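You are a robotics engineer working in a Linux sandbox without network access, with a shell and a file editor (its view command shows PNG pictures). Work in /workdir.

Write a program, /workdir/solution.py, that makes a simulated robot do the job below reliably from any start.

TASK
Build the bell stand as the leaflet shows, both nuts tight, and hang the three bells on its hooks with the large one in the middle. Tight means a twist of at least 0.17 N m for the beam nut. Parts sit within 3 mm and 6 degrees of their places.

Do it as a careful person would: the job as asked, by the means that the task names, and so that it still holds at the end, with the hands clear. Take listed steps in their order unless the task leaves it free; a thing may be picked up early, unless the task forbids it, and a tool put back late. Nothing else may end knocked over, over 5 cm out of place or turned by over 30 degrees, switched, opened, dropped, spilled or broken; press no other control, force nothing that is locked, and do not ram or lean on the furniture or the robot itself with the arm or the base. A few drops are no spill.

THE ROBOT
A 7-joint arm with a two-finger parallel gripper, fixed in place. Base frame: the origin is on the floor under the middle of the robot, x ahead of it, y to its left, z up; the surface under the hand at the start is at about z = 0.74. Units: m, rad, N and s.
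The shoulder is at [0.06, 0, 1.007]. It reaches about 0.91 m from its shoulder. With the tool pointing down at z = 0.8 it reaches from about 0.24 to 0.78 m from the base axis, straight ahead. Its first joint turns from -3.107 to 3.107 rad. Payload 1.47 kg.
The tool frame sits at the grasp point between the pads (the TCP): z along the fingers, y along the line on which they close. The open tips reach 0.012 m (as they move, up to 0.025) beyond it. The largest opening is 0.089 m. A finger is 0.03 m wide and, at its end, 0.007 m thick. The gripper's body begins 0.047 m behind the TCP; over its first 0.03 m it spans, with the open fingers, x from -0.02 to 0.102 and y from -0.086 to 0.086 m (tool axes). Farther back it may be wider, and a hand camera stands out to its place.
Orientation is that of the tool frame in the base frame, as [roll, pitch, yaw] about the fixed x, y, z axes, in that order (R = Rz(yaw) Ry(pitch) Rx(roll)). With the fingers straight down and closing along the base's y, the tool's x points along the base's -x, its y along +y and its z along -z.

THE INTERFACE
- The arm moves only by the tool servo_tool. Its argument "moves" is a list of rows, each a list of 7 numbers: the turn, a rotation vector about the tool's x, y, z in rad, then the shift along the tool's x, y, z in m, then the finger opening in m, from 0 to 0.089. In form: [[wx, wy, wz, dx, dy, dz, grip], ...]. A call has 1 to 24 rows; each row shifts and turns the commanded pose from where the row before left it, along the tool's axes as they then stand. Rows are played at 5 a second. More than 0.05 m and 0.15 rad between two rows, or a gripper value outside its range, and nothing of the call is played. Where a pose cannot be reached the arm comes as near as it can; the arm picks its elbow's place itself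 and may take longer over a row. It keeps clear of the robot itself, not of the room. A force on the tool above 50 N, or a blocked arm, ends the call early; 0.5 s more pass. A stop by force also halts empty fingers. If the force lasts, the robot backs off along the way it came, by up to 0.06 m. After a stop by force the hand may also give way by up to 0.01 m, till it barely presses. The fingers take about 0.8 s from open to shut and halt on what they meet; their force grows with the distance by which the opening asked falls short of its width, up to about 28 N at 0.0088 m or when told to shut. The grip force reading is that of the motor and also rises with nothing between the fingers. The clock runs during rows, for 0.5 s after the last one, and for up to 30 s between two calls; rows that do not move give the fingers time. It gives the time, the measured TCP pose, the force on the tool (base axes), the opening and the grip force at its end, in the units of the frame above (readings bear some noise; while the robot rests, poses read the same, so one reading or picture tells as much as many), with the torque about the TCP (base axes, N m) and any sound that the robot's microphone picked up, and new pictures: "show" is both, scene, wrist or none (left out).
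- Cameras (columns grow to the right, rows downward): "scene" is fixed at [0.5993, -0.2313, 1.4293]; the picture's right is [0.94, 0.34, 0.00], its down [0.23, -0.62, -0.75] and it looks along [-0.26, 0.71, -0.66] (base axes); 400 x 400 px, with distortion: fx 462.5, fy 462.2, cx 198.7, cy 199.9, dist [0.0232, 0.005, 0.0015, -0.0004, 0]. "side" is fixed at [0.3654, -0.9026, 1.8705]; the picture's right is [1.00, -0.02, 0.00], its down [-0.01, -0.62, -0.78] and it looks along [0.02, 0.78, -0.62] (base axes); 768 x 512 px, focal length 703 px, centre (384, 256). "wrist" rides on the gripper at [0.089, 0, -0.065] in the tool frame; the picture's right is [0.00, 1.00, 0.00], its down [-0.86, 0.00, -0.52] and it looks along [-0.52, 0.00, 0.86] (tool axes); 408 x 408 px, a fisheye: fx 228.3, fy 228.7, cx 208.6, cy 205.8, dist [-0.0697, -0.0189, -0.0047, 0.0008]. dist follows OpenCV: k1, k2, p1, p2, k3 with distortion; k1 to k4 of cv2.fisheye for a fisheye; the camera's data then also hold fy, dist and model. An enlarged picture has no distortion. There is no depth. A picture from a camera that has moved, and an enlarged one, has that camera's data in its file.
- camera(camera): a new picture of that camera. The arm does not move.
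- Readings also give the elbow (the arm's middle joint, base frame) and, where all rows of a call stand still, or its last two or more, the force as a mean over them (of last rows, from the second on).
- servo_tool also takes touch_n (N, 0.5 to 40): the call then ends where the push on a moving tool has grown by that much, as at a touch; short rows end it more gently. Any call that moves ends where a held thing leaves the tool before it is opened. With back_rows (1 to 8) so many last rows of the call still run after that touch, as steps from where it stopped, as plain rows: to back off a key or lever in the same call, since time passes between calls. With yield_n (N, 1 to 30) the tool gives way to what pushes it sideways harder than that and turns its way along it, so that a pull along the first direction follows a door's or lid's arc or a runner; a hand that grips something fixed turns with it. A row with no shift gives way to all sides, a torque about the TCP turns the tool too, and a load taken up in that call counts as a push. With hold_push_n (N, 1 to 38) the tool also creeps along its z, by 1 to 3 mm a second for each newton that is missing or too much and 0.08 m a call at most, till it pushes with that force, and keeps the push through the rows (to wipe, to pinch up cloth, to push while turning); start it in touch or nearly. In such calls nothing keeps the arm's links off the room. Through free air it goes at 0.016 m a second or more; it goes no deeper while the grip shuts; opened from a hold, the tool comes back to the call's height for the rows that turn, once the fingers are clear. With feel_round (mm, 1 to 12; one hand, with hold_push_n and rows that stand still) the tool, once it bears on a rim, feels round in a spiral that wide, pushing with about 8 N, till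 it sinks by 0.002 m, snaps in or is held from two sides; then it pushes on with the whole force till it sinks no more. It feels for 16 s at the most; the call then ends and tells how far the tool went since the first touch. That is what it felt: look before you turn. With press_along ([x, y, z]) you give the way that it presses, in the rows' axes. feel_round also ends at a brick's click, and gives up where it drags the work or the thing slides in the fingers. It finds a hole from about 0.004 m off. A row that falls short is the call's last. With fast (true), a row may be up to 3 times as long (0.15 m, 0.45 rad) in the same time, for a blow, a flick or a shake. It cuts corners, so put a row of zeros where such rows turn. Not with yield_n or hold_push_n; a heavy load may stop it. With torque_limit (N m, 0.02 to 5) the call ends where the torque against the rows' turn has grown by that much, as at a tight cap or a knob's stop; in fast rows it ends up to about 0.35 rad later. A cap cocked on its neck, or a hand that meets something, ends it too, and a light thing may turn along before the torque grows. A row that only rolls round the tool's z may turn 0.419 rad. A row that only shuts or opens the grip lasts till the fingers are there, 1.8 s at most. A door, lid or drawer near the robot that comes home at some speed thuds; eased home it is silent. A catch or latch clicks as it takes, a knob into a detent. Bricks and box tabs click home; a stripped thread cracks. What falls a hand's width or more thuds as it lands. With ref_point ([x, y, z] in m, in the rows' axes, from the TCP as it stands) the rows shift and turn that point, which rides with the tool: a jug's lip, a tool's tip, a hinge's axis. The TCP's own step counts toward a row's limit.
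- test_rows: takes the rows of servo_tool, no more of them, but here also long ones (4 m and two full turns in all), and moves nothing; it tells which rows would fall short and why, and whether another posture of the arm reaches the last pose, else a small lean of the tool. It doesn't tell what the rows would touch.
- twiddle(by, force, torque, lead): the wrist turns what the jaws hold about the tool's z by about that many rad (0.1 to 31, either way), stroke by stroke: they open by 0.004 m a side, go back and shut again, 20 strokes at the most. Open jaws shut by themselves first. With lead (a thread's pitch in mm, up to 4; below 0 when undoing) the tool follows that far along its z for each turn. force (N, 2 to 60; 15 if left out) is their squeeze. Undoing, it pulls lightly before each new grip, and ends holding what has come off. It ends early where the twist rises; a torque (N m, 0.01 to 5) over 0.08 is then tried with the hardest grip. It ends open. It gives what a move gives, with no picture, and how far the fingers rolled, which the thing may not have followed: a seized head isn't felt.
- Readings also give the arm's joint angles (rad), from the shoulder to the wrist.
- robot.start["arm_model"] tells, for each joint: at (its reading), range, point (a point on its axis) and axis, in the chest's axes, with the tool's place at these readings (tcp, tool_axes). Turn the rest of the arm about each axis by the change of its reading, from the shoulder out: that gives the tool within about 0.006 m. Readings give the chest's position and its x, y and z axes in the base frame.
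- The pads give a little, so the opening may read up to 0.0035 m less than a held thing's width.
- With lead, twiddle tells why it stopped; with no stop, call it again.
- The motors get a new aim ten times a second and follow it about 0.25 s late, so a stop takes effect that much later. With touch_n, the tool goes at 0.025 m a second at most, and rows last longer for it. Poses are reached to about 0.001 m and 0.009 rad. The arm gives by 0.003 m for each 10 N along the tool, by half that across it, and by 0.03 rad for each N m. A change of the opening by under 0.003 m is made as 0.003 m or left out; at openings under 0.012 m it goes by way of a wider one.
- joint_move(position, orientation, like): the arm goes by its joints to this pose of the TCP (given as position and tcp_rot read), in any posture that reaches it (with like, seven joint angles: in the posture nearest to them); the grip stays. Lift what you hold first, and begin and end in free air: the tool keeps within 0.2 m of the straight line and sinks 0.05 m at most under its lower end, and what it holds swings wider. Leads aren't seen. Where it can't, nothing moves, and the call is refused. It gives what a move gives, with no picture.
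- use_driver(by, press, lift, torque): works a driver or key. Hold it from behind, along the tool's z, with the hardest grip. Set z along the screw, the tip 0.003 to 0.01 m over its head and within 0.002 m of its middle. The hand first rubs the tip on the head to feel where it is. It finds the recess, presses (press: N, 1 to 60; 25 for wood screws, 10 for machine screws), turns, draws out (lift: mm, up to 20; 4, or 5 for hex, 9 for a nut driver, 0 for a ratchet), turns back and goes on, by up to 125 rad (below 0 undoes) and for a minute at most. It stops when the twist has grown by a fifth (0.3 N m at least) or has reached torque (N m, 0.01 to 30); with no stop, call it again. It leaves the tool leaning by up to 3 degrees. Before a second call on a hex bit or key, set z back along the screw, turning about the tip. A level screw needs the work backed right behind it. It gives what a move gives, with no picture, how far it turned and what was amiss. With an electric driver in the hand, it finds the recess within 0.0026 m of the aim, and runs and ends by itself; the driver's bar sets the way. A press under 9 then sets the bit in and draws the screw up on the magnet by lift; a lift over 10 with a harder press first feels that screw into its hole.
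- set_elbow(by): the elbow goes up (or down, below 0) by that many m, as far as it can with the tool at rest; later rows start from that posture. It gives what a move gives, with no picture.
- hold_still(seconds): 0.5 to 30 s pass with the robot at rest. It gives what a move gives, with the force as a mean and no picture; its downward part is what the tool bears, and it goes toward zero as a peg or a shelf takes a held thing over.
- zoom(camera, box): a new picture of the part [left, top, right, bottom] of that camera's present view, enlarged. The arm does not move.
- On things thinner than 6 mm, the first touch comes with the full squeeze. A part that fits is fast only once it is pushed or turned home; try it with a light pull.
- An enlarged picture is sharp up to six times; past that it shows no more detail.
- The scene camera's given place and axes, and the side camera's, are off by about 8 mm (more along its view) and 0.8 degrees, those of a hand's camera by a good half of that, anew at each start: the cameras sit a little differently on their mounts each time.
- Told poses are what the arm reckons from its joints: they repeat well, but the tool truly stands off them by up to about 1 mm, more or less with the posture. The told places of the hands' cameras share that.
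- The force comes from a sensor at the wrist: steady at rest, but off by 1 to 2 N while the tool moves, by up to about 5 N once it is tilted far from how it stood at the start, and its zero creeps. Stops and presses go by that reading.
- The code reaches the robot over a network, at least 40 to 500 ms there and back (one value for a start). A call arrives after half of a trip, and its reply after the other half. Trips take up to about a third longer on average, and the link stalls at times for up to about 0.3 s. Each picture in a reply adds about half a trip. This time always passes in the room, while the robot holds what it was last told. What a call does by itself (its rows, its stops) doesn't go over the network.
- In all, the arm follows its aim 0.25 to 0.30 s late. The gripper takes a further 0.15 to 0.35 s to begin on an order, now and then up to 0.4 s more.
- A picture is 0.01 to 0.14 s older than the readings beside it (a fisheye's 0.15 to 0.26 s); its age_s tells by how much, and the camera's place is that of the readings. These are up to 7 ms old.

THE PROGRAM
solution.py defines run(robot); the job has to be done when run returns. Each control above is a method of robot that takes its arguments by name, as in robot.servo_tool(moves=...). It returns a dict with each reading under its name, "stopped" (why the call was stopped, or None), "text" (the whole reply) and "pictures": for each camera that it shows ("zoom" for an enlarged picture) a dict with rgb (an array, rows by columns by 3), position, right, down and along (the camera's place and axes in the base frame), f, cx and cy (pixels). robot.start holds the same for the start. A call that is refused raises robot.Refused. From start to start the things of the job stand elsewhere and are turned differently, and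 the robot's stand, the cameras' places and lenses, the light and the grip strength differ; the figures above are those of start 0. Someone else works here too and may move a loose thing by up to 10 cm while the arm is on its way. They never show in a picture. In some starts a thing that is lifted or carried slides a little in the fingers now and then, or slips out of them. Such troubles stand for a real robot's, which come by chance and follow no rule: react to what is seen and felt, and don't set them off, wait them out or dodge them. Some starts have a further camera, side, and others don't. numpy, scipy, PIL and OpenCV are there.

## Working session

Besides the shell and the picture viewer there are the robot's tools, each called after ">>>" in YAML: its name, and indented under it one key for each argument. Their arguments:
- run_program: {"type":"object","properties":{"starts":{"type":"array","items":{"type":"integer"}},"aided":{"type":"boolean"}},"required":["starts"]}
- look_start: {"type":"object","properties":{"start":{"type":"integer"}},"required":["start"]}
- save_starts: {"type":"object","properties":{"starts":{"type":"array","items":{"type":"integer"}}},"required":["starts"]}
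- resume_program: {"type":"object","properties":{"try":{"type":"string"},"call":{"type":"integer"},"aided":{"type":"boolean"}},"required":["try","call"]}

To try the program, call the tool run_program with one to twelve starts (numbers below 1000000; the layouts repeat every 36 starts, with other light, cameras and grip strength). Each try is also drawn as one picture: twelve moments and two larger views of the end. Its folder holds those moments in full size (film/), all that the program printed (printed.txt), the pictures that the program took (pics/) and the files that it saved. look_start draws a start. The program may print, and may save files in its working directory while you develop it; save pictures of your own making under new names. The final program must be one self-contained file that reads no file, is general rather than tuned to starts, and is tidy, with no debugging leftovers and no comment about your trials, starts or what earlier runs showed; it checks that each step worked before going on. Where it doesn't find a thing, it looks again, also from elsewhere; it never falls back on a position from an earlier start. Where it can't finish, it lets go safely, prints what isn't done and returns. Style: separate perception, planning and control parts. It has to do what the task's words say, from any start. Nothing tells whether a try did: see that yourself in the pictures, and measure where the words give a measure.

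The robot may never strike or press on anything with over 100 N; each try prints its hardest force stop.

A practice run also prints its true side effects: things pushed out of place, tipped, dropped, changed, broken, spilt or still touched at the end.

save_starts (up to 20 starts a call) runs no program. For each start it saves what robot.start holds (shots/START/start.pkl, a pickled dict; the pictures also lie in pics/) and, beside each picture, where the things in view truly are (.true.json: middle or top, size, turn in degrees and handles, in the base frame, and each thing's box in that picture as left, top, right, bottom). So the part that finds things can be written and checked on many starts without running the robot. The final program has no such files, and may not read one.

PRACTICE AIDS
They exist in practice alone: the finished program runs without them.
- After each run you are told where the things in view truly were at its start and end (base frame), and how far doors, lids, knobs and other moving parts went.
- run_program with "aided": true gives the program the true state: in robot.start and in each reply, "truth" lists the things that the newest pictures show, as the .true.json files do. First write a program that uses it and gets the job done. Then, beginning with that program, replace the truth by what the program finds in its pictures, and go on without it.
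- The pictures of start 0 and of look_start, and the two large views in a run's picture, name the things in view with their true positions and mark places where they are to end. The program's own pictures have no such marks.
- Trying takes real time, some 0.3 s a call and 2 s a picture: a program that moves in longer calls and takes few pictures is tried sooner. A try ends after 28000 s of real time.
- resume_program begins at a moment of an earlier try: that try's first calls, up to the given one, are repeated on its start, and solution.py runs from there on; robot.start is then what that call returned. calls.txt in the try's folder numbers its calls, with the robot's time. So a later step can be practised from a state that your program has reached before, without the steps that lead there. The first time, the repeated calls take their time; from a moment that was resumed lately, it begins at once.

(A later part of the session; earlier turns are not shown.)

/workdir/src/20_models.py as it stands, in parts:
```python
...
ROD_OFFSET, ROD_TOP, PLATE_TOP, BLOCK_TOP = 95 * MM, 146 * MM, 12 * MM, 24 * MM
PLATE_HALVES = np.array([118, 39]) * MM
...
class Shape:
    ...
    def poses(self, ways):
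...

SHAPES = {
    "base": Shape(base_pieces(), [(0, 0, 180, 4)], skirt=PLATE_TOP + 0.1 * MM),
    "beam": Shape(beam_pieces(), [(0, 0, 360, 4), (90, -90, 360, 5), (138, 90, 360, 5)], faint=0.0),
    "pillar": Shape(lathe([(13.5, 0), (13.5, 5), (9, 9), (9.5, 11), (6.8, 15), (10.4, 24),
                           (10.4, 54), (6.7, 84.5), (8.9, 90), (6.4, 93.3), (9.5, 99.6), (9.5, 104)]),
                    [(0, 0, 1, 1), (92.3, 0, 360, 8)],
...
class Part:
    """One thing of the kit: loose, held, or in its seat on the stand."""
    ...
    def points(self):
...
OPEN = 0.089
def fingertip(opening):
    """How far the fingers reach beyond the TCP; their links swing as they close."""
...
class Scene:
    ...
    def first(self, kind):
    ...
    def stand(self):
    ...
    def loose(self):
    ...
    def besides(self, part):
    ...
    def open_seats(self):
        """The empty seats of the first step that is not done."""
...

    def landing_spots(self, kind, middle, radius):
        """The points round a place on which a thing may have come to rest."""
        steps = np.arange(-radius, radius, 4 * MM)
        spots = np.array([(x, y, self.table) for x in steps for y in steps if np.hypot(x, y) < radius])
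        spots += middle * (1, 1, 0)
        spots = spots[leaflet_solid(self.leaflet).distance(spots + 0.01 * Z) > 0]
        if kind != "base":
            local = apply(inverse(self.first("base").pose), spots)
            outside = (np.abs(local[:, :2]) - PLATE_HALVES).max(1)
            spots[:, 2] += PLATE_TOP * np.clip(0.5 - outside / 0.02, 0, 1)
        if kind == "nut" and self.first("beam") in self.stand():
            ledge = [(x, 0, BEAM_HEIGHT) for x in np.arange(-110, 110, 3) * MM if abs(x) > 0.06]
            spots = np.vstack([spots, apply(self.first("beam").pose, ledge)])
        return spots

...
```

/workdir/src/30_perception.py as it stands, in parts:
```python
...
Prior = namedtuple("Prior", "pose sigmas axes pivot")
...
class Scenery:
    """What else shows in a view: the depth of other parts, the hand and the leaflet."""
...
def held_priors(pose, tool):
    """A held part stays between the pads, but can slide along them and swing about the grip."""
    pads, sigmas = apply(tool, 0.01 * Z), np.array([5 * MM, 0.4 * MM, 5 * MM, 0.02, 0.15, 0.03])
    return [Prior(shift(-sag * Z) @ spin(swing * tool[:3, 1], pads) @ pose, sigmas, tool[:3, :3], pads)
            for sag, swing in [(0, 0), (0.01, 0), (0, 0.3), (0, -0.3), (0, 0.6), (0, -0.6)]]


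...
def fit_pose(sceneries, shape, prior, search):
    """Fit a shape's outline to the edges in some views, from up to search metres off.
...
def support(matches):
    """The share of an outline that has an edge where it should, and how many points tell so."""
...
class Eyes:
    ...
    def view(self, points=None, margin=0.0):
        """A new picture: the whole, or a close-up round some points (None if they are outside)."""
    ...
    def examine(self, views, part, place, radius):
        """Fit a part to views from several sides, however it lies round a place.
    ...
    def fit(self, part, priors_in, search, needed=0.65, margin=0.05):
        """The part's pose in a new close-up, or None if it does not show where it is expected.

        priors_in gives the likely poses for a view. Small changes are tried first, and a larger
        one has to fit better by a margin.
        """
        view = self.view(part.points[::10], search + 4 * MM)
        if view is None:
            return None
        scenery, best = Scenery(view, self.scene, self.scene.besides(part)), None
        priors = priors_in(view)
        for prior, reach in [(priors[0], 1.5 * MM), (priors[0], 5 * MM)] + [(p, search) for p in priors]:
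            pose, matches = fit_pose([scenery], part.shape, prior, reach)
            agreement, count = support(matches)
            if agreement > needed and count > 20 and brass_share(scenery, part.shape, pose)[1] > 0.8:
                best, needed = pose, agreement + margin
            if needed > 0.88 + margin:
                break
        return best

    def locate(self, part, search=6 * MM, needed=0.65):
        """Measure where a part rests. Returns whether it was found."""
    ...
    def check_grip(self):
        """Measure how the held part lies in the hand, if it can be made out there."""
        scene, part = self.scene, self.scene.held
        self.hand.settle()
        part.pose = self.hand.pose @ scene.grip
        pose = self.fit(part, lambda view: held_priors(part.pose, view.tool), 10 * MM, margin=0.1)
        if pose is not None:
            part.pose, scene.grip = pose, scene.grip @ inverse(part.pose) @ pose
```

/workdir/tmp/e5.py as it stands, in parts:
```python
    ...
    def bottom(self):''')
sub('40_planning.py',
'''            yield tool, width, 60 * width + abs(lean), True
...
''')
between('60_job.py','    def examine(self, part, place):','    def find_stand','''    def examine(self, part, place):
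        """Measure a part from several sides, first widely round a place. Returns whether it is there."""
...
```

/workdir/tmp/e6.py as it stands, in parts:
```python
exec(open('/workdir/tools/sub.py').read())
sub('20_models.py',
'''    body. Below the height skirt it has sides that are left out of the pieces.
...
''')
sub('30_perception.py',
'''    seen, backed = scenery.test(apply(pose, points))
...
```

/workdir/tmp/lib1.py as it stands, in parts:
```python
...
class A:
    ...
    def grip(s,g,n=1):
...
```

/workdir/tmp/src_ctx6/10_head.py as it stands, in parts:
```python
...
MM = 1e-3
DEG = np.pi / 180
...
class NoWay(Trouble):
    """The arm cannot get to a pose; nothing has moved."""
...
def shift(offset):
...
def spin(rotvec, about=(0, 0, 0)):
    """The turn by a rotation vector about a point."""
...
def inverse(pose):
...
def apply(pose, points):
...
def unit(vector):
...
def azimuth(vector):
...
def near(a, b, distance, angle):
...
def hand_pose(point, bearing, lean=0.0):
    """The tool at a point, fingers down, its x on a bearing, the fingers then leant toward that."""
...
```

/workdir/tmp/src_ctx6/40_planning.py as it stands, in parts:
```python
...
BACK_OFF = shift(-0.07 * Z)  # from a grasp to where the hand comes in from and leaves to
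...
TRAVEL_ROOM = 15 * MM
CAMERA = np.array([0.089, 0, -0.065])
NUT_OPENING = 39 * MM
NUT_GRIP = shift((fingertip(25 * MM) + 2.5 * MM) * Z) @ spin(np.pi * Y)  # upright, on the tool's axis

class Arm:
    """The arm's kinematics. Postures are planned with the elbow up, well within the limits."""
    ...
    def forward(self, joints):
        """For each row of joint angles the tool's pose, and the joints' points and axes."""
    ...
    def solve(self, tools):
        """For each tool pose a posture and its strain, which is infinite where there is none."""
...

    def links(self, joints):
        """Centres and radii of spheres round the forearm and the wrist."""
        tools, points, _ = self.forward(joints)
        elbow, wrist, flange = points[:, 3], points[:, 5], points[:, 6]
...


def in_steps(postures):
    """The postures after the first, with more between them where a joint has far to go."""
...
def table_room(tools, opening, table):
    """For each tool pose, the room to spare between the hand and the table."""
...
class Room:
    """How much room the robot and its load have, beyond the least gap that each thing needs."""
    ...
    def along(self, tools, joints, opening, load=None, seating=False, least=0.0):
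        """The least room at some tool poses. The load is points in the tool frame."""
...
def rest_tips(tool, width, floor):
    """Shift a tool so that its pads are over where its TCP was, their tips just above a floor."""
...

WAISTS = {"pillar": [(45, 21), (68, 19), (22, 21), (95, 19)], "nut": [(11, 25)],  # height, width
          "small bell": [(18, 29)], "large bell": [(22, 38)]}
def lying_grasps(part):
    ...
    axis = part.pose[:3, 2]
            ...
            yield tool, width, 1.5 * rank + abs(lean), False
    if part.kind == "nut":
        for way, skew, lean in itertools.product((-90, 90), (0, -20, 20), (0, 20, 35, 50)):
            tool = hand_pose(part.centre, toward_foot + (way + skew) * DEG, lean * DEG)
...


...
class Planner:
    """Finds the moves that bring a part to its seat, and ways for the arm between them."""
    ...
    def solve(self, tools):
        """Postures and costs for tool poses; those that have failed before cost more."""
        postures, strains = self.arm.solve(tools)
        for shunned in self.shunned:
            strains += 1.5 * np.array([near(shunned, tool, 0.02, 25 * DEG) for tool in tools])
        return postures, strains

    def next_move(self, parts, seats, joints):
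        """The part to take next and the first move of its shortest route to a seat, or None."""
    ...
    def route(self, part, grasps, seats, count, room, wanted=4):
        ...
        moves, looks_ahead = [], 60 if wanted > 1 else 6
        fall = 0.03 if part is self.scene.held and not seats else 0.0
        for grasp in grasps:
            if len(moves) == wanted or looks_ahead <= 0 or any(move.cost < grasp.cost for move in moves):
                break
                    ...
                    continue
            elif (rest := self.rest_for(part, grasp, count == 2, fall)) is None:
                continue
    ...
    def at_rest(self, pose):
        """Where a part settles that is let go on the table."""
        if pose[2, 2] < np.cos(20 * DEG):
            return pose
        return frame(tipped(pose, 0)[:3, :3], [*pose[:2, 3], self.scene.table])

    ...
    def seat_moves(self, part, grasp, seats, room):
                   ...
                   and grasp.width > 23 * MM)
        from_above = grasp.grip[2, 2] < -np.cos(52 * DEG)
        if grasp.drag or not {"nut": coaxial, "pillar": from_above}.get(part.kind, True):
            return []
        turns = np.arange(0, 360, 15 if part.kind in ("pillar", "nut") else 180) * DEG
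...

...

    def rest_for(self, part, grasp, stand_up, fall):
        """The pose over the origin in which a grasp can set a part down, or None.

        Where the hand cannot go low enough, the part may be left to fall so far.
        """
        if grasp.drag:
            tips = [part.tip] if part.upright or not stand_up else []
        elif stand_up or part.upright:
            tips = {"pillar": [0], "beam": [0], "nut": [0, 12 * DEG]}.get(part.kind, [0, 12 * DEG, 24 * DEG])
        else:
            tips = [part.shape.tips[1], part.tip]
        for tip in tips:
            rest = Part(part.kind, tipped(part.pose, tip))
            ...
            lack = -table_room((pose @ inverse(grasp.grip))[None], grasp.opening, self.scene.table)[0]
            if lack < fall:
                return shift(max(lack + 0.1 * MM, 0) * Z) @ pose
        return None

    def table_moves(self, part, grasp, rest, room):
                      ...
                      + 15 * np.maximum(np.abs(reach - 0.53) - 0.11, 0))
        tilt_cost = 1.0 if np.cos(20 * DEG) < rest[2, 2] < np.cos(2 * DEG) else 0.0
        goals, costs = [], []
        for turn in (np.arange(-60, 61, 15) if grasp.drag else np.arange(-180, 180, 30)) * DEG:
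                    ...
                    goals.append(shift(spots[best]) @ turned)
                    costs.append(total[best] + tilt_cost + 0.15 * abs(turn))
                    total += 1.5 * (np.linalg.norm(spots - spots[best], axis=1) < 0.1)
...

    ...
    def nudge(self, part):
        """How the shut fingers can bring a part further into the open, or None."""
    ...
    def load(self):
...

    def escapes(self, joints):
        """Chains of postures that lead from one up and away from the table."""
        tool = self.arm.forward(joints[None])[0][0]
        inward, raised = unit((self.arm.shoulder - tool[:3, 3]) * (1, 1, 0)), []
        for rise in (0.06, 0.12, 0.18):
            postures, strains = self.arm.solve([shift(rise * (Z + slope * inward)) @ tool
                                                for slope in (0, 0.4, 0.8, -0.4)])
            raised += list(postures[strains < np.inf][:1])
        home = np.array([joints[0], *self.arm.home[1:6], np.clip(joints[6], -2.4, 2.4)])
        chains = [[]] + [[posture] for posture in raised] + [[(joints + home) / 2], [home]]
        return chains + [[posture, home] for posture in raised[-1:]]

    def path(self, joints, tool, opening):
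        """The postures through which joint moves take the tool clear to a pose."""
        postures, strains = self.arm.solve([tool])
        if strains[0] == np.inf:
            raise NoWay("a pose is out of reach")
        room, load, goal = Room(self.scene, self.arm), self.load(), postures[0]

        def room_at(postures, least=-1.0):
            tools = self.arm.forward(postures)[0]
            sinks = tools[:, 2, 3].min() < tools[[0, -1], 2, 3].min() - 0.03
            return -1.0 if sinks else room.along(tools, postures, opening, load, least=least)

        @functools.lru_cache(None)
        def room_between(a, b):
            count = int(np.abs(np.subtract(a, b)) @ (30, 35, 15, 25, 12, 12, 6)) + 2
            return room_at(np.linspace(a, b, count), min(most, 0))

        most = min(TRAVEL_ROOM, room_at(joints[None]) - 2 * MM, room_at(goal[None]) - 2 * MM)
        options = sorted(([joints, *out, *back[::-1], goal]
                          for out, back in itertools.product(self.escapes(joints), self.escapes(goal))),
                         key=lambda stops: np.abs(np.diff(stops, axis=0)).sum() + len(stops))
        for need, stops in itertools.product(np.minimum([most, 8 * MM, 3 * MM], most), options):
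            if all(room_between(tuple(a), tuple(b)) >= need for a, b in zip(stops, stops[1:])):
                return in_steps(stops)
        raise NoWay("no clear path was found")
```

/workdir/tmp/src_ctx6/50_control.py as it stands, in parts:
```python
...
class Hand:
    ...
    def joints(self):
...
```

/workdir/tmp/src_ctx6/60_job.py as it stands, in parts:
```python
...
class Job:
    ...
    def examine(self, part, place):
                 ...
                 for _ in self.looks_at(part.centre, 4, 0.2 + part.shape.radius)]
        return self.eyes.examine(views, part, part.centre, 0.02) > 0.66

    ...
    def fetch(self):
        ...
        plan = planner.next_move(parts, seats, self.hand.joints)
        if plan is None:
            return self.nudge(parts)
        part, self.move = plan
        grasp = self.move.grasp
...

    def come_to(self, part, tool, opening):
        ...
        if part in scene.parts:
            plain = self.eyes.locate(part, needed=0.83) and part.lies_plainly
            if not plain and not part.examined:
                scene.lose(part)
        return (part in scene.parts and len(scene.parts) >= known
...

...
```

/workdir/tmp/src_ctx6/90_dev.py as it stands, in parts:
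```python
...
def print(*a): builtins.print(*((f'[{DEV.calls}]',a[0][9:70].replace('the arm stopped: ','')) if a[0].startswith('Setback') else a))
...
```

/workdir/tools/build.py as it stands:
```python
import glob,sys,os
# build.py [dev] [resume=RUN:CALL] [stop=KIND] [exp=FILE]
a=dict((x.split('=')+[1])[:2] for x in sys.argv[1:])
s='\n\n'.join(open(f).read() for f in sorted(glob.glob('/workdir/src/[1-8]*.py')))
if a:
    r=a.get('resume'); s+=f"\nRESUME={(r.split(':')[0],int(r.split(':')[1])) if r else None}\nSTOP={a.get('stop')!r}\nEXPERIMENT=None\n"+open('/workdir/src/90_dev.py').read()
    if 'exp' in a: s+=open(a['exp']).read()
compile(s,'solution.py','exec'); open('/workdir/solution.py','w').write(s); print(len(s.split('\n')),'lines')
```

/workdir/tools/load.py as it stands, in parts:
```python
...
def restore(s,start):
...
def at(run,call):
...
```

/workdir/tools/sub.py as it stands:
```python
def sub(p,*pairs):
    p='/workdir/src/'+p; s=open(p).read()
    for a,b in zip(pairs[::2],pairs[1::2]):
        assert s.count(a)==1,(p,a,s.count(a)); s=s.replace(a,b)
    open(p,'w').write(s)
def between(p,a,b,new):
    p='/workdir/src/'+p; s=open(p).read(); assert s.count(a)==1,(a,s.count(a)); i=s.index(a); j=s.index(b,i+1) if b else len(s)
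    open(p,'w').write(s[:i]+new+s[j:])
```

```bash
cd /workdir && export OPENBLAS_NUM_THREADS=1 && cat > tmp/e7.py <<'E'
exec(open('/workdir/tools/sub.py').read())
between('40_planning.py','WAISTS = {','    if part.kind == "nut":\n        for way, skew','''WAISTS = {"pillar": [(0, 45, 21), (0, 68, 19), (0, 22, 21), (0, 95, 19)],  # y, z and width
          "beam": [(-22, 3, 5)], "nut": [(0, 11, 25)],
          "small bell": [(0, 18, 29)], "large bell": [(0, 22, 38)]}


def lying_grasps(part):
    """(tool, width, cost, drag) for a part on its side: across a waist or a hook, or end to end."""
    axis = part.pose[:3, 2]
    toward_foot = azimuth(-axis)
    for rank, (y, z, width) in enumerate(np.array(WAISTS[part.kind]) * MM):
        waist, tip = apply(part.pose, [0, y, z]), fingertip(width)
        floor = max(part.bottom, waist[2] - width / 2 - 3 * MM)
        for way, lean in itertools.product((0, np.pi), np.array([-30, -15, 0, 15, 30, 45, 60]) * DEG):
            tool = rest_tips(hand_pose(waist, toward_foot + way, lean), width, floor)
            corners = apply(inverse(part.pose) @ tool, [(x * MM, 0, tip) for x in (-15, 15)])
            if tool[:3, 2] @ axis < -0.1 and part.kind != "beam":  # keep the fingertips off its foot
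                tool = shift(max(2 * MM - corners[:, 2].min(), 0) * unit(axis * (1, 1, 0))) @ tool
            if apply(inverse(tool), [waist, waist + 5.5 * MM * axis])[:, 2].min() < tip - 2 * MM:
                yield tool, width, 1.5 * rank + abs(lean), False
''')
sub('40_planning.py',
'''        """Postures and costs for tool poses; those that have failed before cost more."""
        postures, strains = self.arm.solve(tools)
        for shunned in self.shunned:
            strains += 1.5 * np.array([near(shunned, tool, 0.02, 25 * DEG) for tool in tools])
        return postures, strains
''','''        """Postures and costs for tool poses. One failure makes a pose dearer, two rule it out."""
        postures, strains = self.arm.solve(tools)
        failures = [sum(near(shunned, tool, 0.02, 20 * DEG) for shunned in self.shunned) for tool in tools]
        return postures, strains + np.take([0, 1.5, np.inf], np.array(failures, int), mode="clip")
''',
'''        if pose[2, 2] < np.cos(20 * DEG):
            return pose
''','''        if pose[2, 2] < np.cos(40 * DEG):
            return pose
''',
'''            tips = {"pillar": [0], "beam": [0], "nut": [0, 12 * DEG]}.get(part.kind, [0, 12 * DEG, 24 * DEG])
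''','''            tips = np.arange(0, SAFE_TIP[part.kind] + 1, 12) * DEG
''',
'''        tilt_cost = 1.0 if np.cos(20 * DEG) < rest[2, 2] < np.cos(2 * DEG) else 0.0
''','''        tilt_cost = 1.0 if np.cos(40 * DEG) < rest[2, 2] < np.cos(2 * DEG) else 0.0
''',
'''NUT_OPENING = 39 * MM
''','''SAFE_TIP = {"pillar": 0, "beam": 36, "nut": 12, "small bell": 24, "large bell": 24}  # degrees; it rights itself
NUT_OPENING = 39 * MM
''')
between('40_planning.py','    def escapes(','    def path(','''    def escapes(self, joints, room_at):
        """Chains of postures that lead from one up and away from the table."""
        tool = self.arm.forward(joints[None])[0][0]
        inward, raised = unit((self.arm.shoulder - tool[:3, 3]) * (1, 1, 0)), []
        ways = [Z + slope * inward for slope in (0, 0.4, 0.8, -0.4)] + [-tool[:3, 2]]
        for rise in (0.06, 0.12, 0.18):
            postures, strains = self.arm.solve([shift(rise * way) @ tool for way in ways])
            clear = (posture for posture in postures[strains < np.inf] if room_at(posture[None]) > 8 * MM)
            raised += itertools.islice(clear, 1)
        home = np.array([joints[0], *self.arm.home[1:6], np.clip(joints[6], -2.4, 2.4)])
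        chains = [[]] + [[posture] for posture in raised] + [[(joints + home) / 2], [home]]
        return chains + [[posture, home] for posture in raised[-1:]]

''')
sub('40_planning.py',
'''        options = sorted(([joints, *out, *back[::-1], goal]
                          for out, back in itertools.product(self.escapes(joints), self.escapes(goal))),
''','''        ends = itertools.product(self.escapes(joints, room_at), self.escapes(goal, room_at))
        options = sorted(([joints, *out, *back[::-1], goal] for out, back in ends),
''')
sub('30_perception.py',
'''    return [Prior(shift(-sag * Z) @ spin(swing * tool[:3, 1], pads) @ pose, sigmas, tool[:3, :3], pads)
            for sag, swing in [(0, 0), (0.01, 0), (0, 0.3), (0, -0.3), (0, 0.6), (0, -0.6)]]
''','''    slides = [shift((aside * tool[:3, 0] - sag * Z) * MM) for sag in (0, 9, 18) for aside in (0, -9, 9)]
    swings = [spin(swing * tool[:3, 1], pads) for swing in (0.3, -0.3, 0.6, -0.6)]
    return [Prior(change @ pose, sigmas, tool[:3, :3], pads) for change in slides + swings]
''',
'''        view = self.view(part.points[::10], search + 4 * MM)
''','''        view = self.view(part.points[::10], search + (12 if part is self.scene.held else 4) * MM)
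''',
'''held_priors(part.pose, view.tool), 10 * MM, margin=0.1)''','''held_priors(part.pose, view.tool), 7 * MM, margin=0.1)''')
sub('60_job.py',
'''        if plan is None:
            return self.nudge(parts)
''','''        if plan is None:
            return planner.shunned.clear() if planner.shunned else self.nudge(parts)
''',
'''            plain = self.eyes.locate(part, needed=0.83) and part.lies_plainly
            if not plain and not part.examined:
''','''            plain = self.eyes.locate(part, needed=0.8) and (part.lies_plainly or not scene.by_plate(part))
            if not plain and not part.examined:
''',
'''self.eyes.examine(views, part, part.centre, 0.02) > 0.66''','''self.eyes.examine(views, part, part.centre, 0.02) > 0.64''')
sub('20_models.py',
'''    def landing_spots(''','''    def off_plate(self, points):
        """How far points are outside the base plate's rim, seen from above."""
        return (np.abs(apply(inverse(self.first("base").pose), points)[:, :2]) - PLATE_HALVES).max(1)

    def by_plate(self, part):
        return self.off_plate(part.points).min() < 0.01

    def landing_spots(''',
'''            local = apply(inverse(self.first("base").pose), spots)
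            outside = (np.abs(local[:, :2]) - PLATE_HALVES).max(1)
            spots[:, 2] += PLATE_TOP * np.clip(0.5 - outside / 0.02, 0, 1)
''','''            spots[:, 2] += PLATE_TOP * np.clip(0.5 - self.off_plate(spots) / 0.02, 0, 1)
''')
E
python3 tmp/e7.py; cat > tmp/t5.py <<'E'
exec(open('/workdir/tools/load.py').read())
st,s,sc,v=at('022_start3',881)
s=pickle.load(open('/workdir/runs/022_start3/dbg/state_0881.pkl','rb')); sc,_=restore(s,st)
arm=Arm(st); pl=Planner(sc,arm); j=s['joints']
part,m=pl.next_move([p for p in sc.loose() if p.kind=='nut'],sc.open_seats(),j)
print(len(pl.path(j,part.pose@inverse(m.grasp.grip)@BACK_OFF,.039)))
lean=lambda t:round(np.degrees(np.arctan2(t[2,0],-t[2,2])))
def show(sc,kind):
    pl=Planner(sc,arm); t=time.process_time()
    r=pl.next_move([p for p in sc.loose() if p.kind==kind],sc.open_seats(),j)
    if not r: print('NONE'); return
    part,m=r; print('PLAN',round(part.tip/DEG),'drag' if m.grasp.drag else '',round(m.grasp.width*1e3),'lean',lean(part.pose@inverse(m.grasp.grip)),'->',m.seat.name if m.seat else m.goal[:3,3].round(3),'tip',round(Part(kind,m.goal).tip/DEG),'lean',lean(m.goal@inverse(m.grasp.grip)),f'cost {m.cost:.1f} {time.process_time()-t:.1f}s')
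s=pickle.load(open('/workdir/runs/022_start3/dbg/state_0841.pkl','rb')); sc,_=restore(s,st); show(sc,'nut')
st=at('022_start11',146)[0]; arm=Arm(st); sc=at('022_start11',146)[2]
B=Part('beam',shift([.194,.8527,.7612])@spin(-35.4*DEG*Z)@shift(-SHAPES['beam'].centre)); sc.parts.append(B); show(sc,'beam')
for tip,roll in ((90,-90),(138,90)):
  for yaw in range(0,360,45):
    B.pose=shift([.05,.6,.74])@spin(yaw*DEG*Z)@next(B.shape.poses([(tip,roll,1,1)])); show(sc,'beam')
E
python3 tmp/t5.py
cat > tmp/t6.py <<'E'
exec(open('/workdir/tools/load.py').read())
st,s,sc,v=at('022_start2',685)
p=sc.held; y=Scenery(v,sc,sc.besides(p)); p.pose=v.tool@sc.grip
for pr in held_priors(p.pose,v.tool):
    pose,m=fit_pose([y],p.shape,pr,7*MM); print(np.round(support(m),2),(apply(pose,p.shape.centre)-p.centre)*1e3)
E
python3 tmp/t6.py
```

```text
[  0.39 273.5 ] [ 2.5364  3.8657 -7.423 ]
[  0.07 221.5 ] [-4.8898 -9.7739 -2.6154]
[  0.47 299.1 ] [ 4.618   7.1615 -2.0707]
[  0.37 274.9 ] [ 2.5833  3.8678 -7.4239]
[  0.16 253.  ] [ -0.3162  -1.9406 -12.5077]
[  0.99 334.7 ] [  4.4298   8.0938 -13.1831]
[  0.99 324.3 ] [  4.3911   8.082  -13.2507]
[  0.43 271.4 ] [  0.3785   0.5047 -12.9503]
[  0.99 333.4 ] [  4.4163   8.0677 -13.2402]
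[  0.37 271.9 ] [ 2.4311  3.5943 -7.7936]
[  0.13 211.3 ] [-5.1057 -8.2903 -1.9473]
[  0.14 258.9 ] [ 6.1658 11.632   7.4921]
[  0.14 194.  ] [ -6.5737 -12.3374   3.6631]Traceback (most recent call last):
  File "/workdir/tmp/t5.py", line 6, in <module>
    print(len(pl.path(j,part.pose@inverse(m.grasp.grip)@BACK_OFF,.039)))
              ~~~~~~~^^^^^^^^^^^^^^^^^^^^^^^^^^^^^^^^^^^^^^^^^^^^^^^^^
  File "/workdir/src/40_planning.py", line 636, in path
    raise NoWay("no clear path was found")
NoWay: no clear path was found
```

```bash
cd /workdir && export OPENBLAS_NUM_THREADS=1 && cat > tmp/t2.py <<'E'
exec(open('/workdir/tools/load.py').read())
st,s,sc,v=at('022_start3',881)
s=pickle.load(open('/workdir/runs/022_start3/dbg/state_0881.pkl','rb')); sc,_=restore(s,st)
arm=Arm(st); pl=Planner(sc,arm); j=s['joints']
part,m=pl.next_move([p for p in sc.loose() if p.kind=='nut'],sc.open_seats(),j)
tool=part.pose@inverse(m.grasp.grip)@BACK_OFF
q,_=arm.solve([tool]); print(j,q, tool)
room=Room(sc,arm)
f=lambda P:room.along(arm.forward(P)[0],P,.039,None,least=-1)
print('start',f(j[None]),'goal',f(q))
inward=unit((arm.shoulder - tool[:3, 3]) * (1, 1, 0))
for rise in (.03,.06,.12,.18):
  for way in [Z + slope * inward for slope in (0, 0.4, 0.8, -0.4,-.8)] + [-tool[:3, 2]]:
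    p,e=arm.solve([shift(rise*way)@tool]); print(rise,way.round(1),e,round(f(p)*1e3,1),round(f(np.linspace(q[0],p[0],20))*1e3,1))
print(apply(inverse(tool),[x.centre for x in sc.stand()]))
E
python3 tmp/t2.py
```

```text
[ 1.098  0.414  0.002  1.731 -0.572  1.449  2.349] [[ 0.6728  0.198   0.      2.9609  0.105  -0.8027  0.0024]] [[ 0.5968  0.5363  0.5968  0.3938]
 [ 0.3792 -0.8441  0.3792  0.2351]
 [ 0.7071  0.     -0.7071  0.8192]
 [ 0.      0.      0.      1.    ]]
start 0.03 goal 0.008790197007651664
0.03 [0. 0. 1.] [1.5159] 1.9 1.9
0.03 [-0.3 -0.2  1. ] [1.6545] 8.8 5.1
0.03 [-0.7 -0.5  1. ] [1.8006] 16.2 8.8
0.03 [0.3 0.2 1. ] [1.3827] 1.0 1.0
0.03 [0.7 0.5 1. ] [1.2539] 0.5 0.5
0.03 [-0.6 -0.4  0.7] [1.6705] 14.7 8.7
0.06 [0. 0. 1.] [2.0519] 6.3 2.7
0.06 [-0.3 -0.2  1. ] [2.574] 19.1 4.6
0.06 [-0.7 -0.5  1. ] [inf] 30.0 7.5
0.06 [0.3 0.2 1. ] [1.6769] 8.5 2.1
0.06 [0.7 0.5 1. ] [1.3729] 20.9 1.6
0.06 [-0.6 -0.4  0.7] [inf] 29.0 8.7
0.12 [0. 0. 1.] [inf] 30.0 -1.0
0.12 [-0.3 -0.2  1. ] [inf] 30.0 -1.0
0.12 [-0.7 -0.5  1. ] [inf] 30.0 0.4
0.12 [0.3 0.2 1. ] [inf] 30.0 -1.0
0.12 [0.7 0.5 1. ] [inf] 30.0 8.5
0.12 [-0.6 -0.4  0.7] [inf] 30.0 1.7
0.18 [0. 0. 1.] [2.5804] 30.0 -1.0
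0.18 [-0.3 -0.2  1. ] [inf] 30.0 -1.0
0.18 [-0.7 -0.5  1. ] [inf] 30.0 -1.0
0.18 [0.3 0.2 1. ] [1.6274] 30.0 -1.0
0.18 [0.7 0.5 1. ] [1.5921] 30.0 -1.0
0.18 [-0.6 -0.4  0.7] [inf] 30.0 -0.2
[[-0.0586 -0.1581 -0.0581]
 [ 0.0002 -0.168  -0.0996]
 [-0.1052 -0.2292 -0.1006]
 [-0.016  -0.087  -0.0115]
 [ 0.0398 -0.0875 -0.0671]]
```

```bash
cd /workdir && export OPENBLAS_NUM_THREADS=1 && cat > tmp/e8.py <<'E'
exec(open('/workdir/tools/sub.py').read())
between('40_planning.py','    def escapes(',None,'''    def escapes(self, joints):
        """Chains of postures that lead from one up and away from the table."""
        tool = self.arm.forward(joints[None])[0][0]
        inward, raised = unit((self.arm.shoulder - tool[:3, 3]) * (1, 1, 0)), []
        for rise in (0.06, 0.12, 0.18):
            postures, strains = self.arm.solve([shift(rise * (Z + slope * inward)) @ tool
                                                for slope in (0, 0.4, 0.8, -0.4)])
            raised += list(postures[strains < np.inf][:1])
        home = self.arm.home_near(joints)
        chains = [[]] + [[posture] for posture in raised] + [[(joints + home) / 2], [home]]
        return chains + [[posture, home] for posture in raised[-1:]]

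    def wriggle(self, joints, is_clear):
        """A chain of postures out of a tight place, by the highest of some random steps that is clear."""
        random, arm, chain = np.random.default_rng(len(self.shunned)), self.arm, [joints]
        while len(chain) < 8 and not is_clear([chain[-1], arm.home_near(joints)]):
            steps = random.normal(size=(60, 7)) * random.uniform(0.03, 0.25, (60, 1)) * (arm.HIGH > 1)
            tries = np.clip(chain[-1] + steps, arm.LOW, arm.HIGH)
            tries = tries[np.argsort(-table_room(arm.forward(tries)[0], OPEN, self.scene.table))]
            chain.append(next((posture for posture in tries if is_clear([chain[-1], posture])), chain[-1]))
        return chain + [arm.home_near(joints)]

    def path(self, joints, tool, opening):
        """The postures through which joint moves take the tool clear to a pose."""
        postures, strains = self.arm.solve([tool])
        if strains[0] == np.inf:
            raise NoWay("a pose is out of reach")
        room, load, goal = Room(self.scene, self.arm), self.load(), postures[0]

        def room_at(postures, least=-1.0):
            tools = self.arm.forward(postures)[0]
            sinks = tools[:, 2, 3].min() < tools[[0, -1], 2, 3].min() - 0.03
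            return -1.0 if sinks else room.along(tools, postures, opening, load, least=least)

        @functools.lru_cache(None)
        def room_between(a, b):
            count = int(np.abs(np.subtract(a, b)) @ (30, 35, 15, 25, 12, 12, 6)) + 2
            return room_at(np.linspace(a, b, count), min(most, 0))

        def is_clear(stops, need=3 * MM):
            return all(room_between(tuple(a), tuple(b)) >= min(need, most) for a, b in zip(stops, stops[1:]))

        most = min(room_at(joints[None]), room_at(goal[None])) - 2 * MM
        options = sorted(([joints, *out, *back[::-1], goal]
                          for out, back in itertools.product(self.escapes(joints), self.escapes(goal))),
                         key=lambda stops: np.abs(np.diff(stops, axis=0)).sum() + len(stops))
        for need, stops in itertools.product([TRAVEL_ROOM, 8 * MM, 3 * MM], options):
            if is_clear(stops, need):
                return in_steps(stops)
        stops = self.wriggle(joints, is_clear) + self.wriggle(goal, is_clear)[::-1]
        if not is_clear(stops):
            raise NoWay("no clear path was found")
        return in_steps(stops)
''')
sub('40_planning.py','''    def links(self''','''    def home_near(self, joints):
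        """A posture high over the table, on the bearing and with about the roll of another."""
        return np.array([joints[0], *self.home[1:6], np.clip(joints[6], -2.4, 2.4)])

    def links(self''')
E
python3 tmp/e8.py; time python3 tmp/t5.py
```

```text
5
PLAN 123  25 lean 0 -> [0.455 0.255 0.76 ] tip 123 lean 0 cost 0.5 2.2s
PLAN 0 drag 5 lean 55 -> [0.185 0.73  0.739] tip 0 lean 55 cost 10.1 0.5s
PLAN 90  5 lean -30 -> beam tip 0 lean 60 cost 2.3 0.3s
PLAN 90  5 lean -30 -> beam tip 0 lean 60 cost 2.6 0.3s
PLAN 90  5 lean 0 -> beam tip 0 lean 90 cost 2.9 0.2s
PLAN 90  5 lean 0 -> beam tip 0 lean -90 cost 1.9 0.4s
PLAN 90  5 lean 0 -> beam tip 0 lean -90 cost 1.2 0.2s
PLAN 90  5 lean 30 -> beam tip 0 lean -60 cost 1.5 0.3s
PLAN 90  5 lean 0 -> beam tip 0 lean -90 cost 1.8 0.2s
PLAN 90  5 lean 0 -> beam tip 0 lean -90 cost 2.1 0.2s
PLAN 138  50 lean -18 -> [0.198 0.599 0.774] tip 138 lean -18 cost 7.4 0.5s
PLAN 138  50 lean -18 -> [0.197 0.624 0.774] tip 138 lean -18 cost 6.5 0.5s
PLAN 138  50 lean -18 -> [0.198 0.599 0.774] tip 138 lean -18 cost 7.1 0.4s
PLAN 138  50 lean -18 -> [0.303 0.574 0.774] tip 138 lean -18 cost 7.0 0.6s
PLAN 138  45 lean -32 -> [0.203 0.65  0.774] tip 138 lean -32 cost 7.1 0.5s
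PLAN 138  50 lean -18 -> [0.303 0.574 0.774] tip 138 lean -18 cost 7.4 0.6s
PLAN 138  49 lean -18 -> [0.298 0.576 0.774] tip 138 lean -18 cost 6.8 0.4s
PLAN 138  49 lean -18 -> [0.298 0.577 0.774] tip 138 lean -18 cost 7.1 0.5s
real	0m12.453s
user	0m11.928s
sys	0m0.446s
```

```bash
cd /workdir && export OPENBLAS_NUM_THREADS=1 && cat > tmp/e9.py <<'E'
exec(open('/workdir/tools/sub.py').read())
sub('40_planning.py',
'''        fall = 0.03 if part is self.scene.held and not seats else 0.0
''','',
'self.rest_for(part, grasp, count == 2, fall)','self.rest_for(part, grasp, count == 2, not seats)',
'''    def rest_for(self, part, grasp, stand_up, fall):
        """The pose over the origin in which a grasp can set a part down, or None.

        Where the hand cannot go low enough, the part may be left to fall so far.
        """
''','''    def rest_for(self, part, grasp, stand_up, anyhow):
        """The pose over the origin in which a grasp can set a part down, or None.

        If that has to be done anyhow, it may stay askew or be let go a little above the table.
        """
''',
'''            tips = [part.shape.tips[1], part.tip]
''','''            tips = [part.shape.tips[1]] + [part.tip] * anyhow
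''',
'''            if lack < fall:
''','''            if lack < 0.03 * anyhow:
''',
'''        tilt_cost = 1.0 if np.cos(40 * DEG) < rest[2, 2] < np.cos(2 * DEG) else 0.0
''','''        rested = Part(part.kind, rest)
        askew = min(abs(rested.tip - tip) for tip in part.shape.tips[:2])
        rest_cost = (askew > 2 * DEG) * (1 + 2 * askew) + 100 * (rested.bottom - self.scene.table)
''',
'total[best] + tilt_cost','total[best] + rest_cost',
'''        from_above = grasp.grip[2, 2] < -np.cos(52 * DEG)
        if grasp.drag or not {"nut": coaxial, "pillar": from_above}.get(part.kind, True):
''','''        from_above, by_crest = grasp.grip[2, 2] < -np.cos(52 * DEG), abs(grasp.grip[1, 1]) > 0.9
        if grasp.drag or not {"nut": coaxial, "pillar": from_above, "beam": by_crest}.get(part.kind, True):
''')
E
python3 tmp/e9.py; time python3 tmp/t5.py; (python3 tools/bench.py nut 40 1 | tail -3 > tmp/b1.txt &); python3 tools/bench.py pillar 30 1 | tail -2;  python3 tools/bench.py large_bell 20 1 | tail -2; cat tmp/b1.txt
```

```text
5
PLAN 123  25 lean -30 -> [0.454 0.258 0.753] tip 92 lean 1 cost 6.6 3.6s
PLAN 0 drag 5 lean 55 -> [0.185 0.73  0.739] tip 0 lean 55 cost 10.1 0.5s
PLAN 90  5 lean -15 -> [0.225 0.575 0.744] tip 36 lean 39 cost 6.1 0.4s
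PLAN 90  5 lean -15 -> [0.2   0.625 0.744] tip 36 lean 39 cost 6.4 0.4s
PLAN 90  5 lean -15 -> [0.225 0.575 0.744] tip 36 lean 39 cost 6.8 0.4s
PLAN 90  5 lean 0 -> [0.2   0.625 0.744] tip 36 lean -54 cost 6.7 0.5s
PLAN 90  5 lean 0 -> [0.3   0.55  0.744] tip 36 lean -54 cost 6.1 0.4s
PLAN 90  5 lean 0 -> [0.2   0.625 0.744] tip 36 lean -54 cost 6.4 0.5s
PLAN 90  5 lean 0 -> [0.3   0.55  0.744] tip 36 lean -54 cost 6.5 0.4s
PLAN 90  5 lean -15 -> [0.2   0.625 0.744] tip 36 lean 39 cost 6.2 0.4s
PLAN 138  49 lean -18 -> [0.206 0.564 0.786] tip 90 lean 11 cost 6.9 0.4s
PLAN 138  49 lean -18 -> [0.229 0.544 0.786] tip 90 lean 11 cost 7.6 0.4s
PLAN 138  50 lean -32 -> [0.206 0.564 0.782] tip 90 lean -3 cost 7.1 0.4s
PLAN 138  45 lean -32 -> [0.204 0.681 0.782] tip 90 lean -61 cost 7.9 0.5s
PLAN 138  45 lean -32 -> [0.206 0.564 0.782] tip 90 lean -61 cost 6.9 0.4s
PLAN 138  45 lean -32 -> [0.229 0.544 0.782] tip 90 lean -61 cost 6.9 0.4s
PLAN 138  45 lean -32 -> [0.206 0.564 0.782] tip 90 lean -61 cost 6.6 0.3s
PLAN 138  49 lean -32 -> [0.229 0.544 0.782] tip 90 lean -3 cost 7.0 0.4s
4 FAIL None 8 layout 18  [130, -8, 12] tip 92 az -99 r 0.54 leaf 39 loose 8 grasps 73 0
pillar {'ok': 28, 'FAIL': 1, 'push': 1} longest 8s
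large bell {'ok': 20} longest 3s
real	0m14.352s
user	0m13.798s
sys	0m0.459s
```

```bash
cd /workdir && export OPENBLAS_NUM_THREADS=1; sleep 45; cat tmp/b1.txt; cat tools/bench.py | head -70; cat tools/why2.py
```

```text
# planner bench: random dropped poses round the stand. bench.py KIND N SEED [v]
exec(open('/workdir/tools/kin.py').read().split("def dry(")[0])
import copy, collections
ORDER=[s for st in STEPS for s in st]
def scene_for(kind,rng):
    n=int(rng.integers(26)); st,sc=layout(n); arm=Arm(st); pl=Planner(sc,arm)
    k=rng.choice([i for i,s in enumerate(ORDER) if s.kind==kind])
    for seat in ORDER[:k]:
        p=next(p for p in sc.loose() if p.kind==seat.kind); pose=sc.seat_pose(seat)
        if seat.kind=='beam': pose=min((pose,pose@spin(np.pi*Z)),key=lambda b:pl.hook_cost(b,Room(sc,arm,p)))
        p.pose,p.seat=pose,seat
    part=next(p for p in sc.loose() if p.kind==kind); room=Room(sc,arm,part); base=sc.first('base').pose; sh=part.shape
    from_=unit((part.centre-base[:3,3])*(1,1,0))
    def gap(pose,on):
        pts=apply(pose,sh.points); loc=apply(inverse(base),pts); q=np.abs(loc[:,:2])-PLATE_HALVES
        plate=np.inf if on else np.maximum(q.max(1),loc[:,2]-PLATE_TOP).min()
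        high=room.stand.data[room.stand.data[:,2]>sc.table+PLATE_TOP+1*MM]
        return min(plate,cKDTree(high).query(pts)[0].min()-2*MM,room.loose.query(pts)[0].min()-2*MM,room.fixtures(pts)+6*MM)
    while True:
        tips=sorted({round(angle_between(Z,r[:3,2])/DEG) for r in sh.rests}); w=np.array([1.5 if t<5 else 2 if 85<t<95 or 100<t<110 else .5 for t in tips]); tip=rng.choice(tips,p=w/w.sum())
        rs=[r for r in sh.rests if round(angle_between(Z,r[:3,2])/DEG)==tip]; rest=spin(rng.uniform(0,7)*Z)@rs[rng.integers(len(rs))]
        at_=apply(base,[ORDER[k].x,0,0])+from_*rng.uniform(0,.08)+rng.normal(size=3)*(.045,.045,0); at_[2]=sc.table
        on=(np.abs(apply(inverse(base),at_)[:2])<PLATE_HALVES-8*MM).all()
        if on and tip>5 and rng.random()<.6: continue
        pose=shift(at_+on*PLATE_TOP*Z)@rest
        if gap(pose,on)<0:
            d=heading(rng.uniform(0,7))
            for _ in range(20):
                pose=shift(2*MM*d)@pose
                if gap(pose,on)>=0: break
            else: continue
        if on and not (np.abs(apply(inverse(base)@pose,sh.centre)[:2])<PLATE_HALVES-5*MM).all(): continue
        if not on and kind in('pillar','nut') and 85<tip<95 and rng.random()<.7:
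            d=unit(np.cross(Z,pose[:3,2]))*rng.choice([-1,1])
            for _ in range(60 if kind=='pillar' else 25):
                if gap(shift(2*MM*d)@pose,on)<0: break
                pose=shift(2*MM*d)@pose
        part.pose=pose
        if room.inland[map_cells(part.centre)]>0: return n,sc,arm,pl,part,[s for s in sc.open_seats() if s.kind==kind],on
if __name__=='__main__':
    kind=sys.argv[1].replace('_',' '); res=collections.Counter(); T=0
    for i in (range(int(sys.argv[3]),int(sys.argv[3])+int(sys.argv[2]))):
        rng=np.random.default_rng(i); n,sc,arm,pl,part,seats,on=scene_for(kind,rng); t=time.time()
        rel=inverse(sc.first('base').pose)@part.pose; r=pl.next_move([part],seats,arm.home); how='ok'
        if r is None: g=pl.nudge(part); how='FAIL' if g is None else 'roll' if g.pressing else 'push'
        T=max(T,time.time()-t); res[how]+=1
        if how=='FAIL' or (how!='ok' and len(sys.argv)>4):
            room=Room(sc,arm,part); gs=pl.grasps(part)+pl.grasps(part,None,rough_grasps)
            print(i,how,g and (g.way@sc.first('base').pose[:3,:3]*1e3).round()[:2],round(time.time()-t),'layout',n,'plate' if on else '',(apply(rel,part.shape.centre)*1e3).round().astype(int).tolist(),'tip',round(part.tip/DEG),'az',round(azimuth(rel[:3,2 if part.tip>.3 else 0])/DEG),'r',round(np.linalg.norm((part.centre-arm.shoulder)[:2]),2),'leaf',round(room.leaflet.distance(part.points).min()*1e3),'loose',round(room.loose.query(part.points)[0].min()*1e3),'grasps',len(gs),sum(pl.pick_room(part,g,room)>=0 for g in gs),flush=True)
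    print(kind,dict(res),f'longest {T:.0f}s')
exec(open('/workdir/tools/why.py').read().split("if __name__=='__main__':\n  kind")[0])
kind=sys.argv[1].replace('_',' ')
for i in map(int,sys.argv[2:]):
    n,sc,arm,pl,part,seats,on=scene_for(kind,np.random.default_rng(i)); room=Room(sc,arm,part); base=sc.first('base').pose; rows=[]; opts=[]
    points = part.points[::3] + 5 * MM * Z
    least, before = min(room.for_load(points), 0) - 1 * MM, room.free_round(points).mean()
    for way in map(heading, azimuth(part.pose[:3, 2]) + np.arange(0, 360, 30) * DEG):
        for d in np.arange(1, 10) * 10 * MM:
            if room.for_load(points + d * way) < least: break
        gain=min(room.free_round(points+(d-.01)*way).mean(),.08)-before
        if gain>.002:
            opts.append((round(azimuth(way@base[:3,:3])/DEG),round(d*100-1),round(gain*1e3)))
            for g in pushes(part,way*(d-.01)):
                if arm.solve([g.tool])[1][0]<np.inf:
                    t=inverse(base)@g.tool; l=limits(part,Grasp(inverse(g.tool)@part.pose,0,0.0,0,0),room,arm); rows.append((l,opts[-1][0],t[:3,2].round(1),t[:3,0].round(1)))
    hook=np.sign((inverse(base)@sc.first('beam').pose)[1,1])*-1
    print(i,'pos',(apply(inverse(base),part.centre)*1e3).round(),'hooks',hook,'robot az',round(azimuth(apply(inverse(base),arm.shoulder))/DEG),opts,len(rows))
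    for r in sorted(rows,key=lambda r:len(r[0]))[:4]: print('   ',r)
```

```bash
cd /workdir && cat tmp/b1.txt; python3 tools/build.py dev exp=exp/drops.py
```

```text
2673 lines
```

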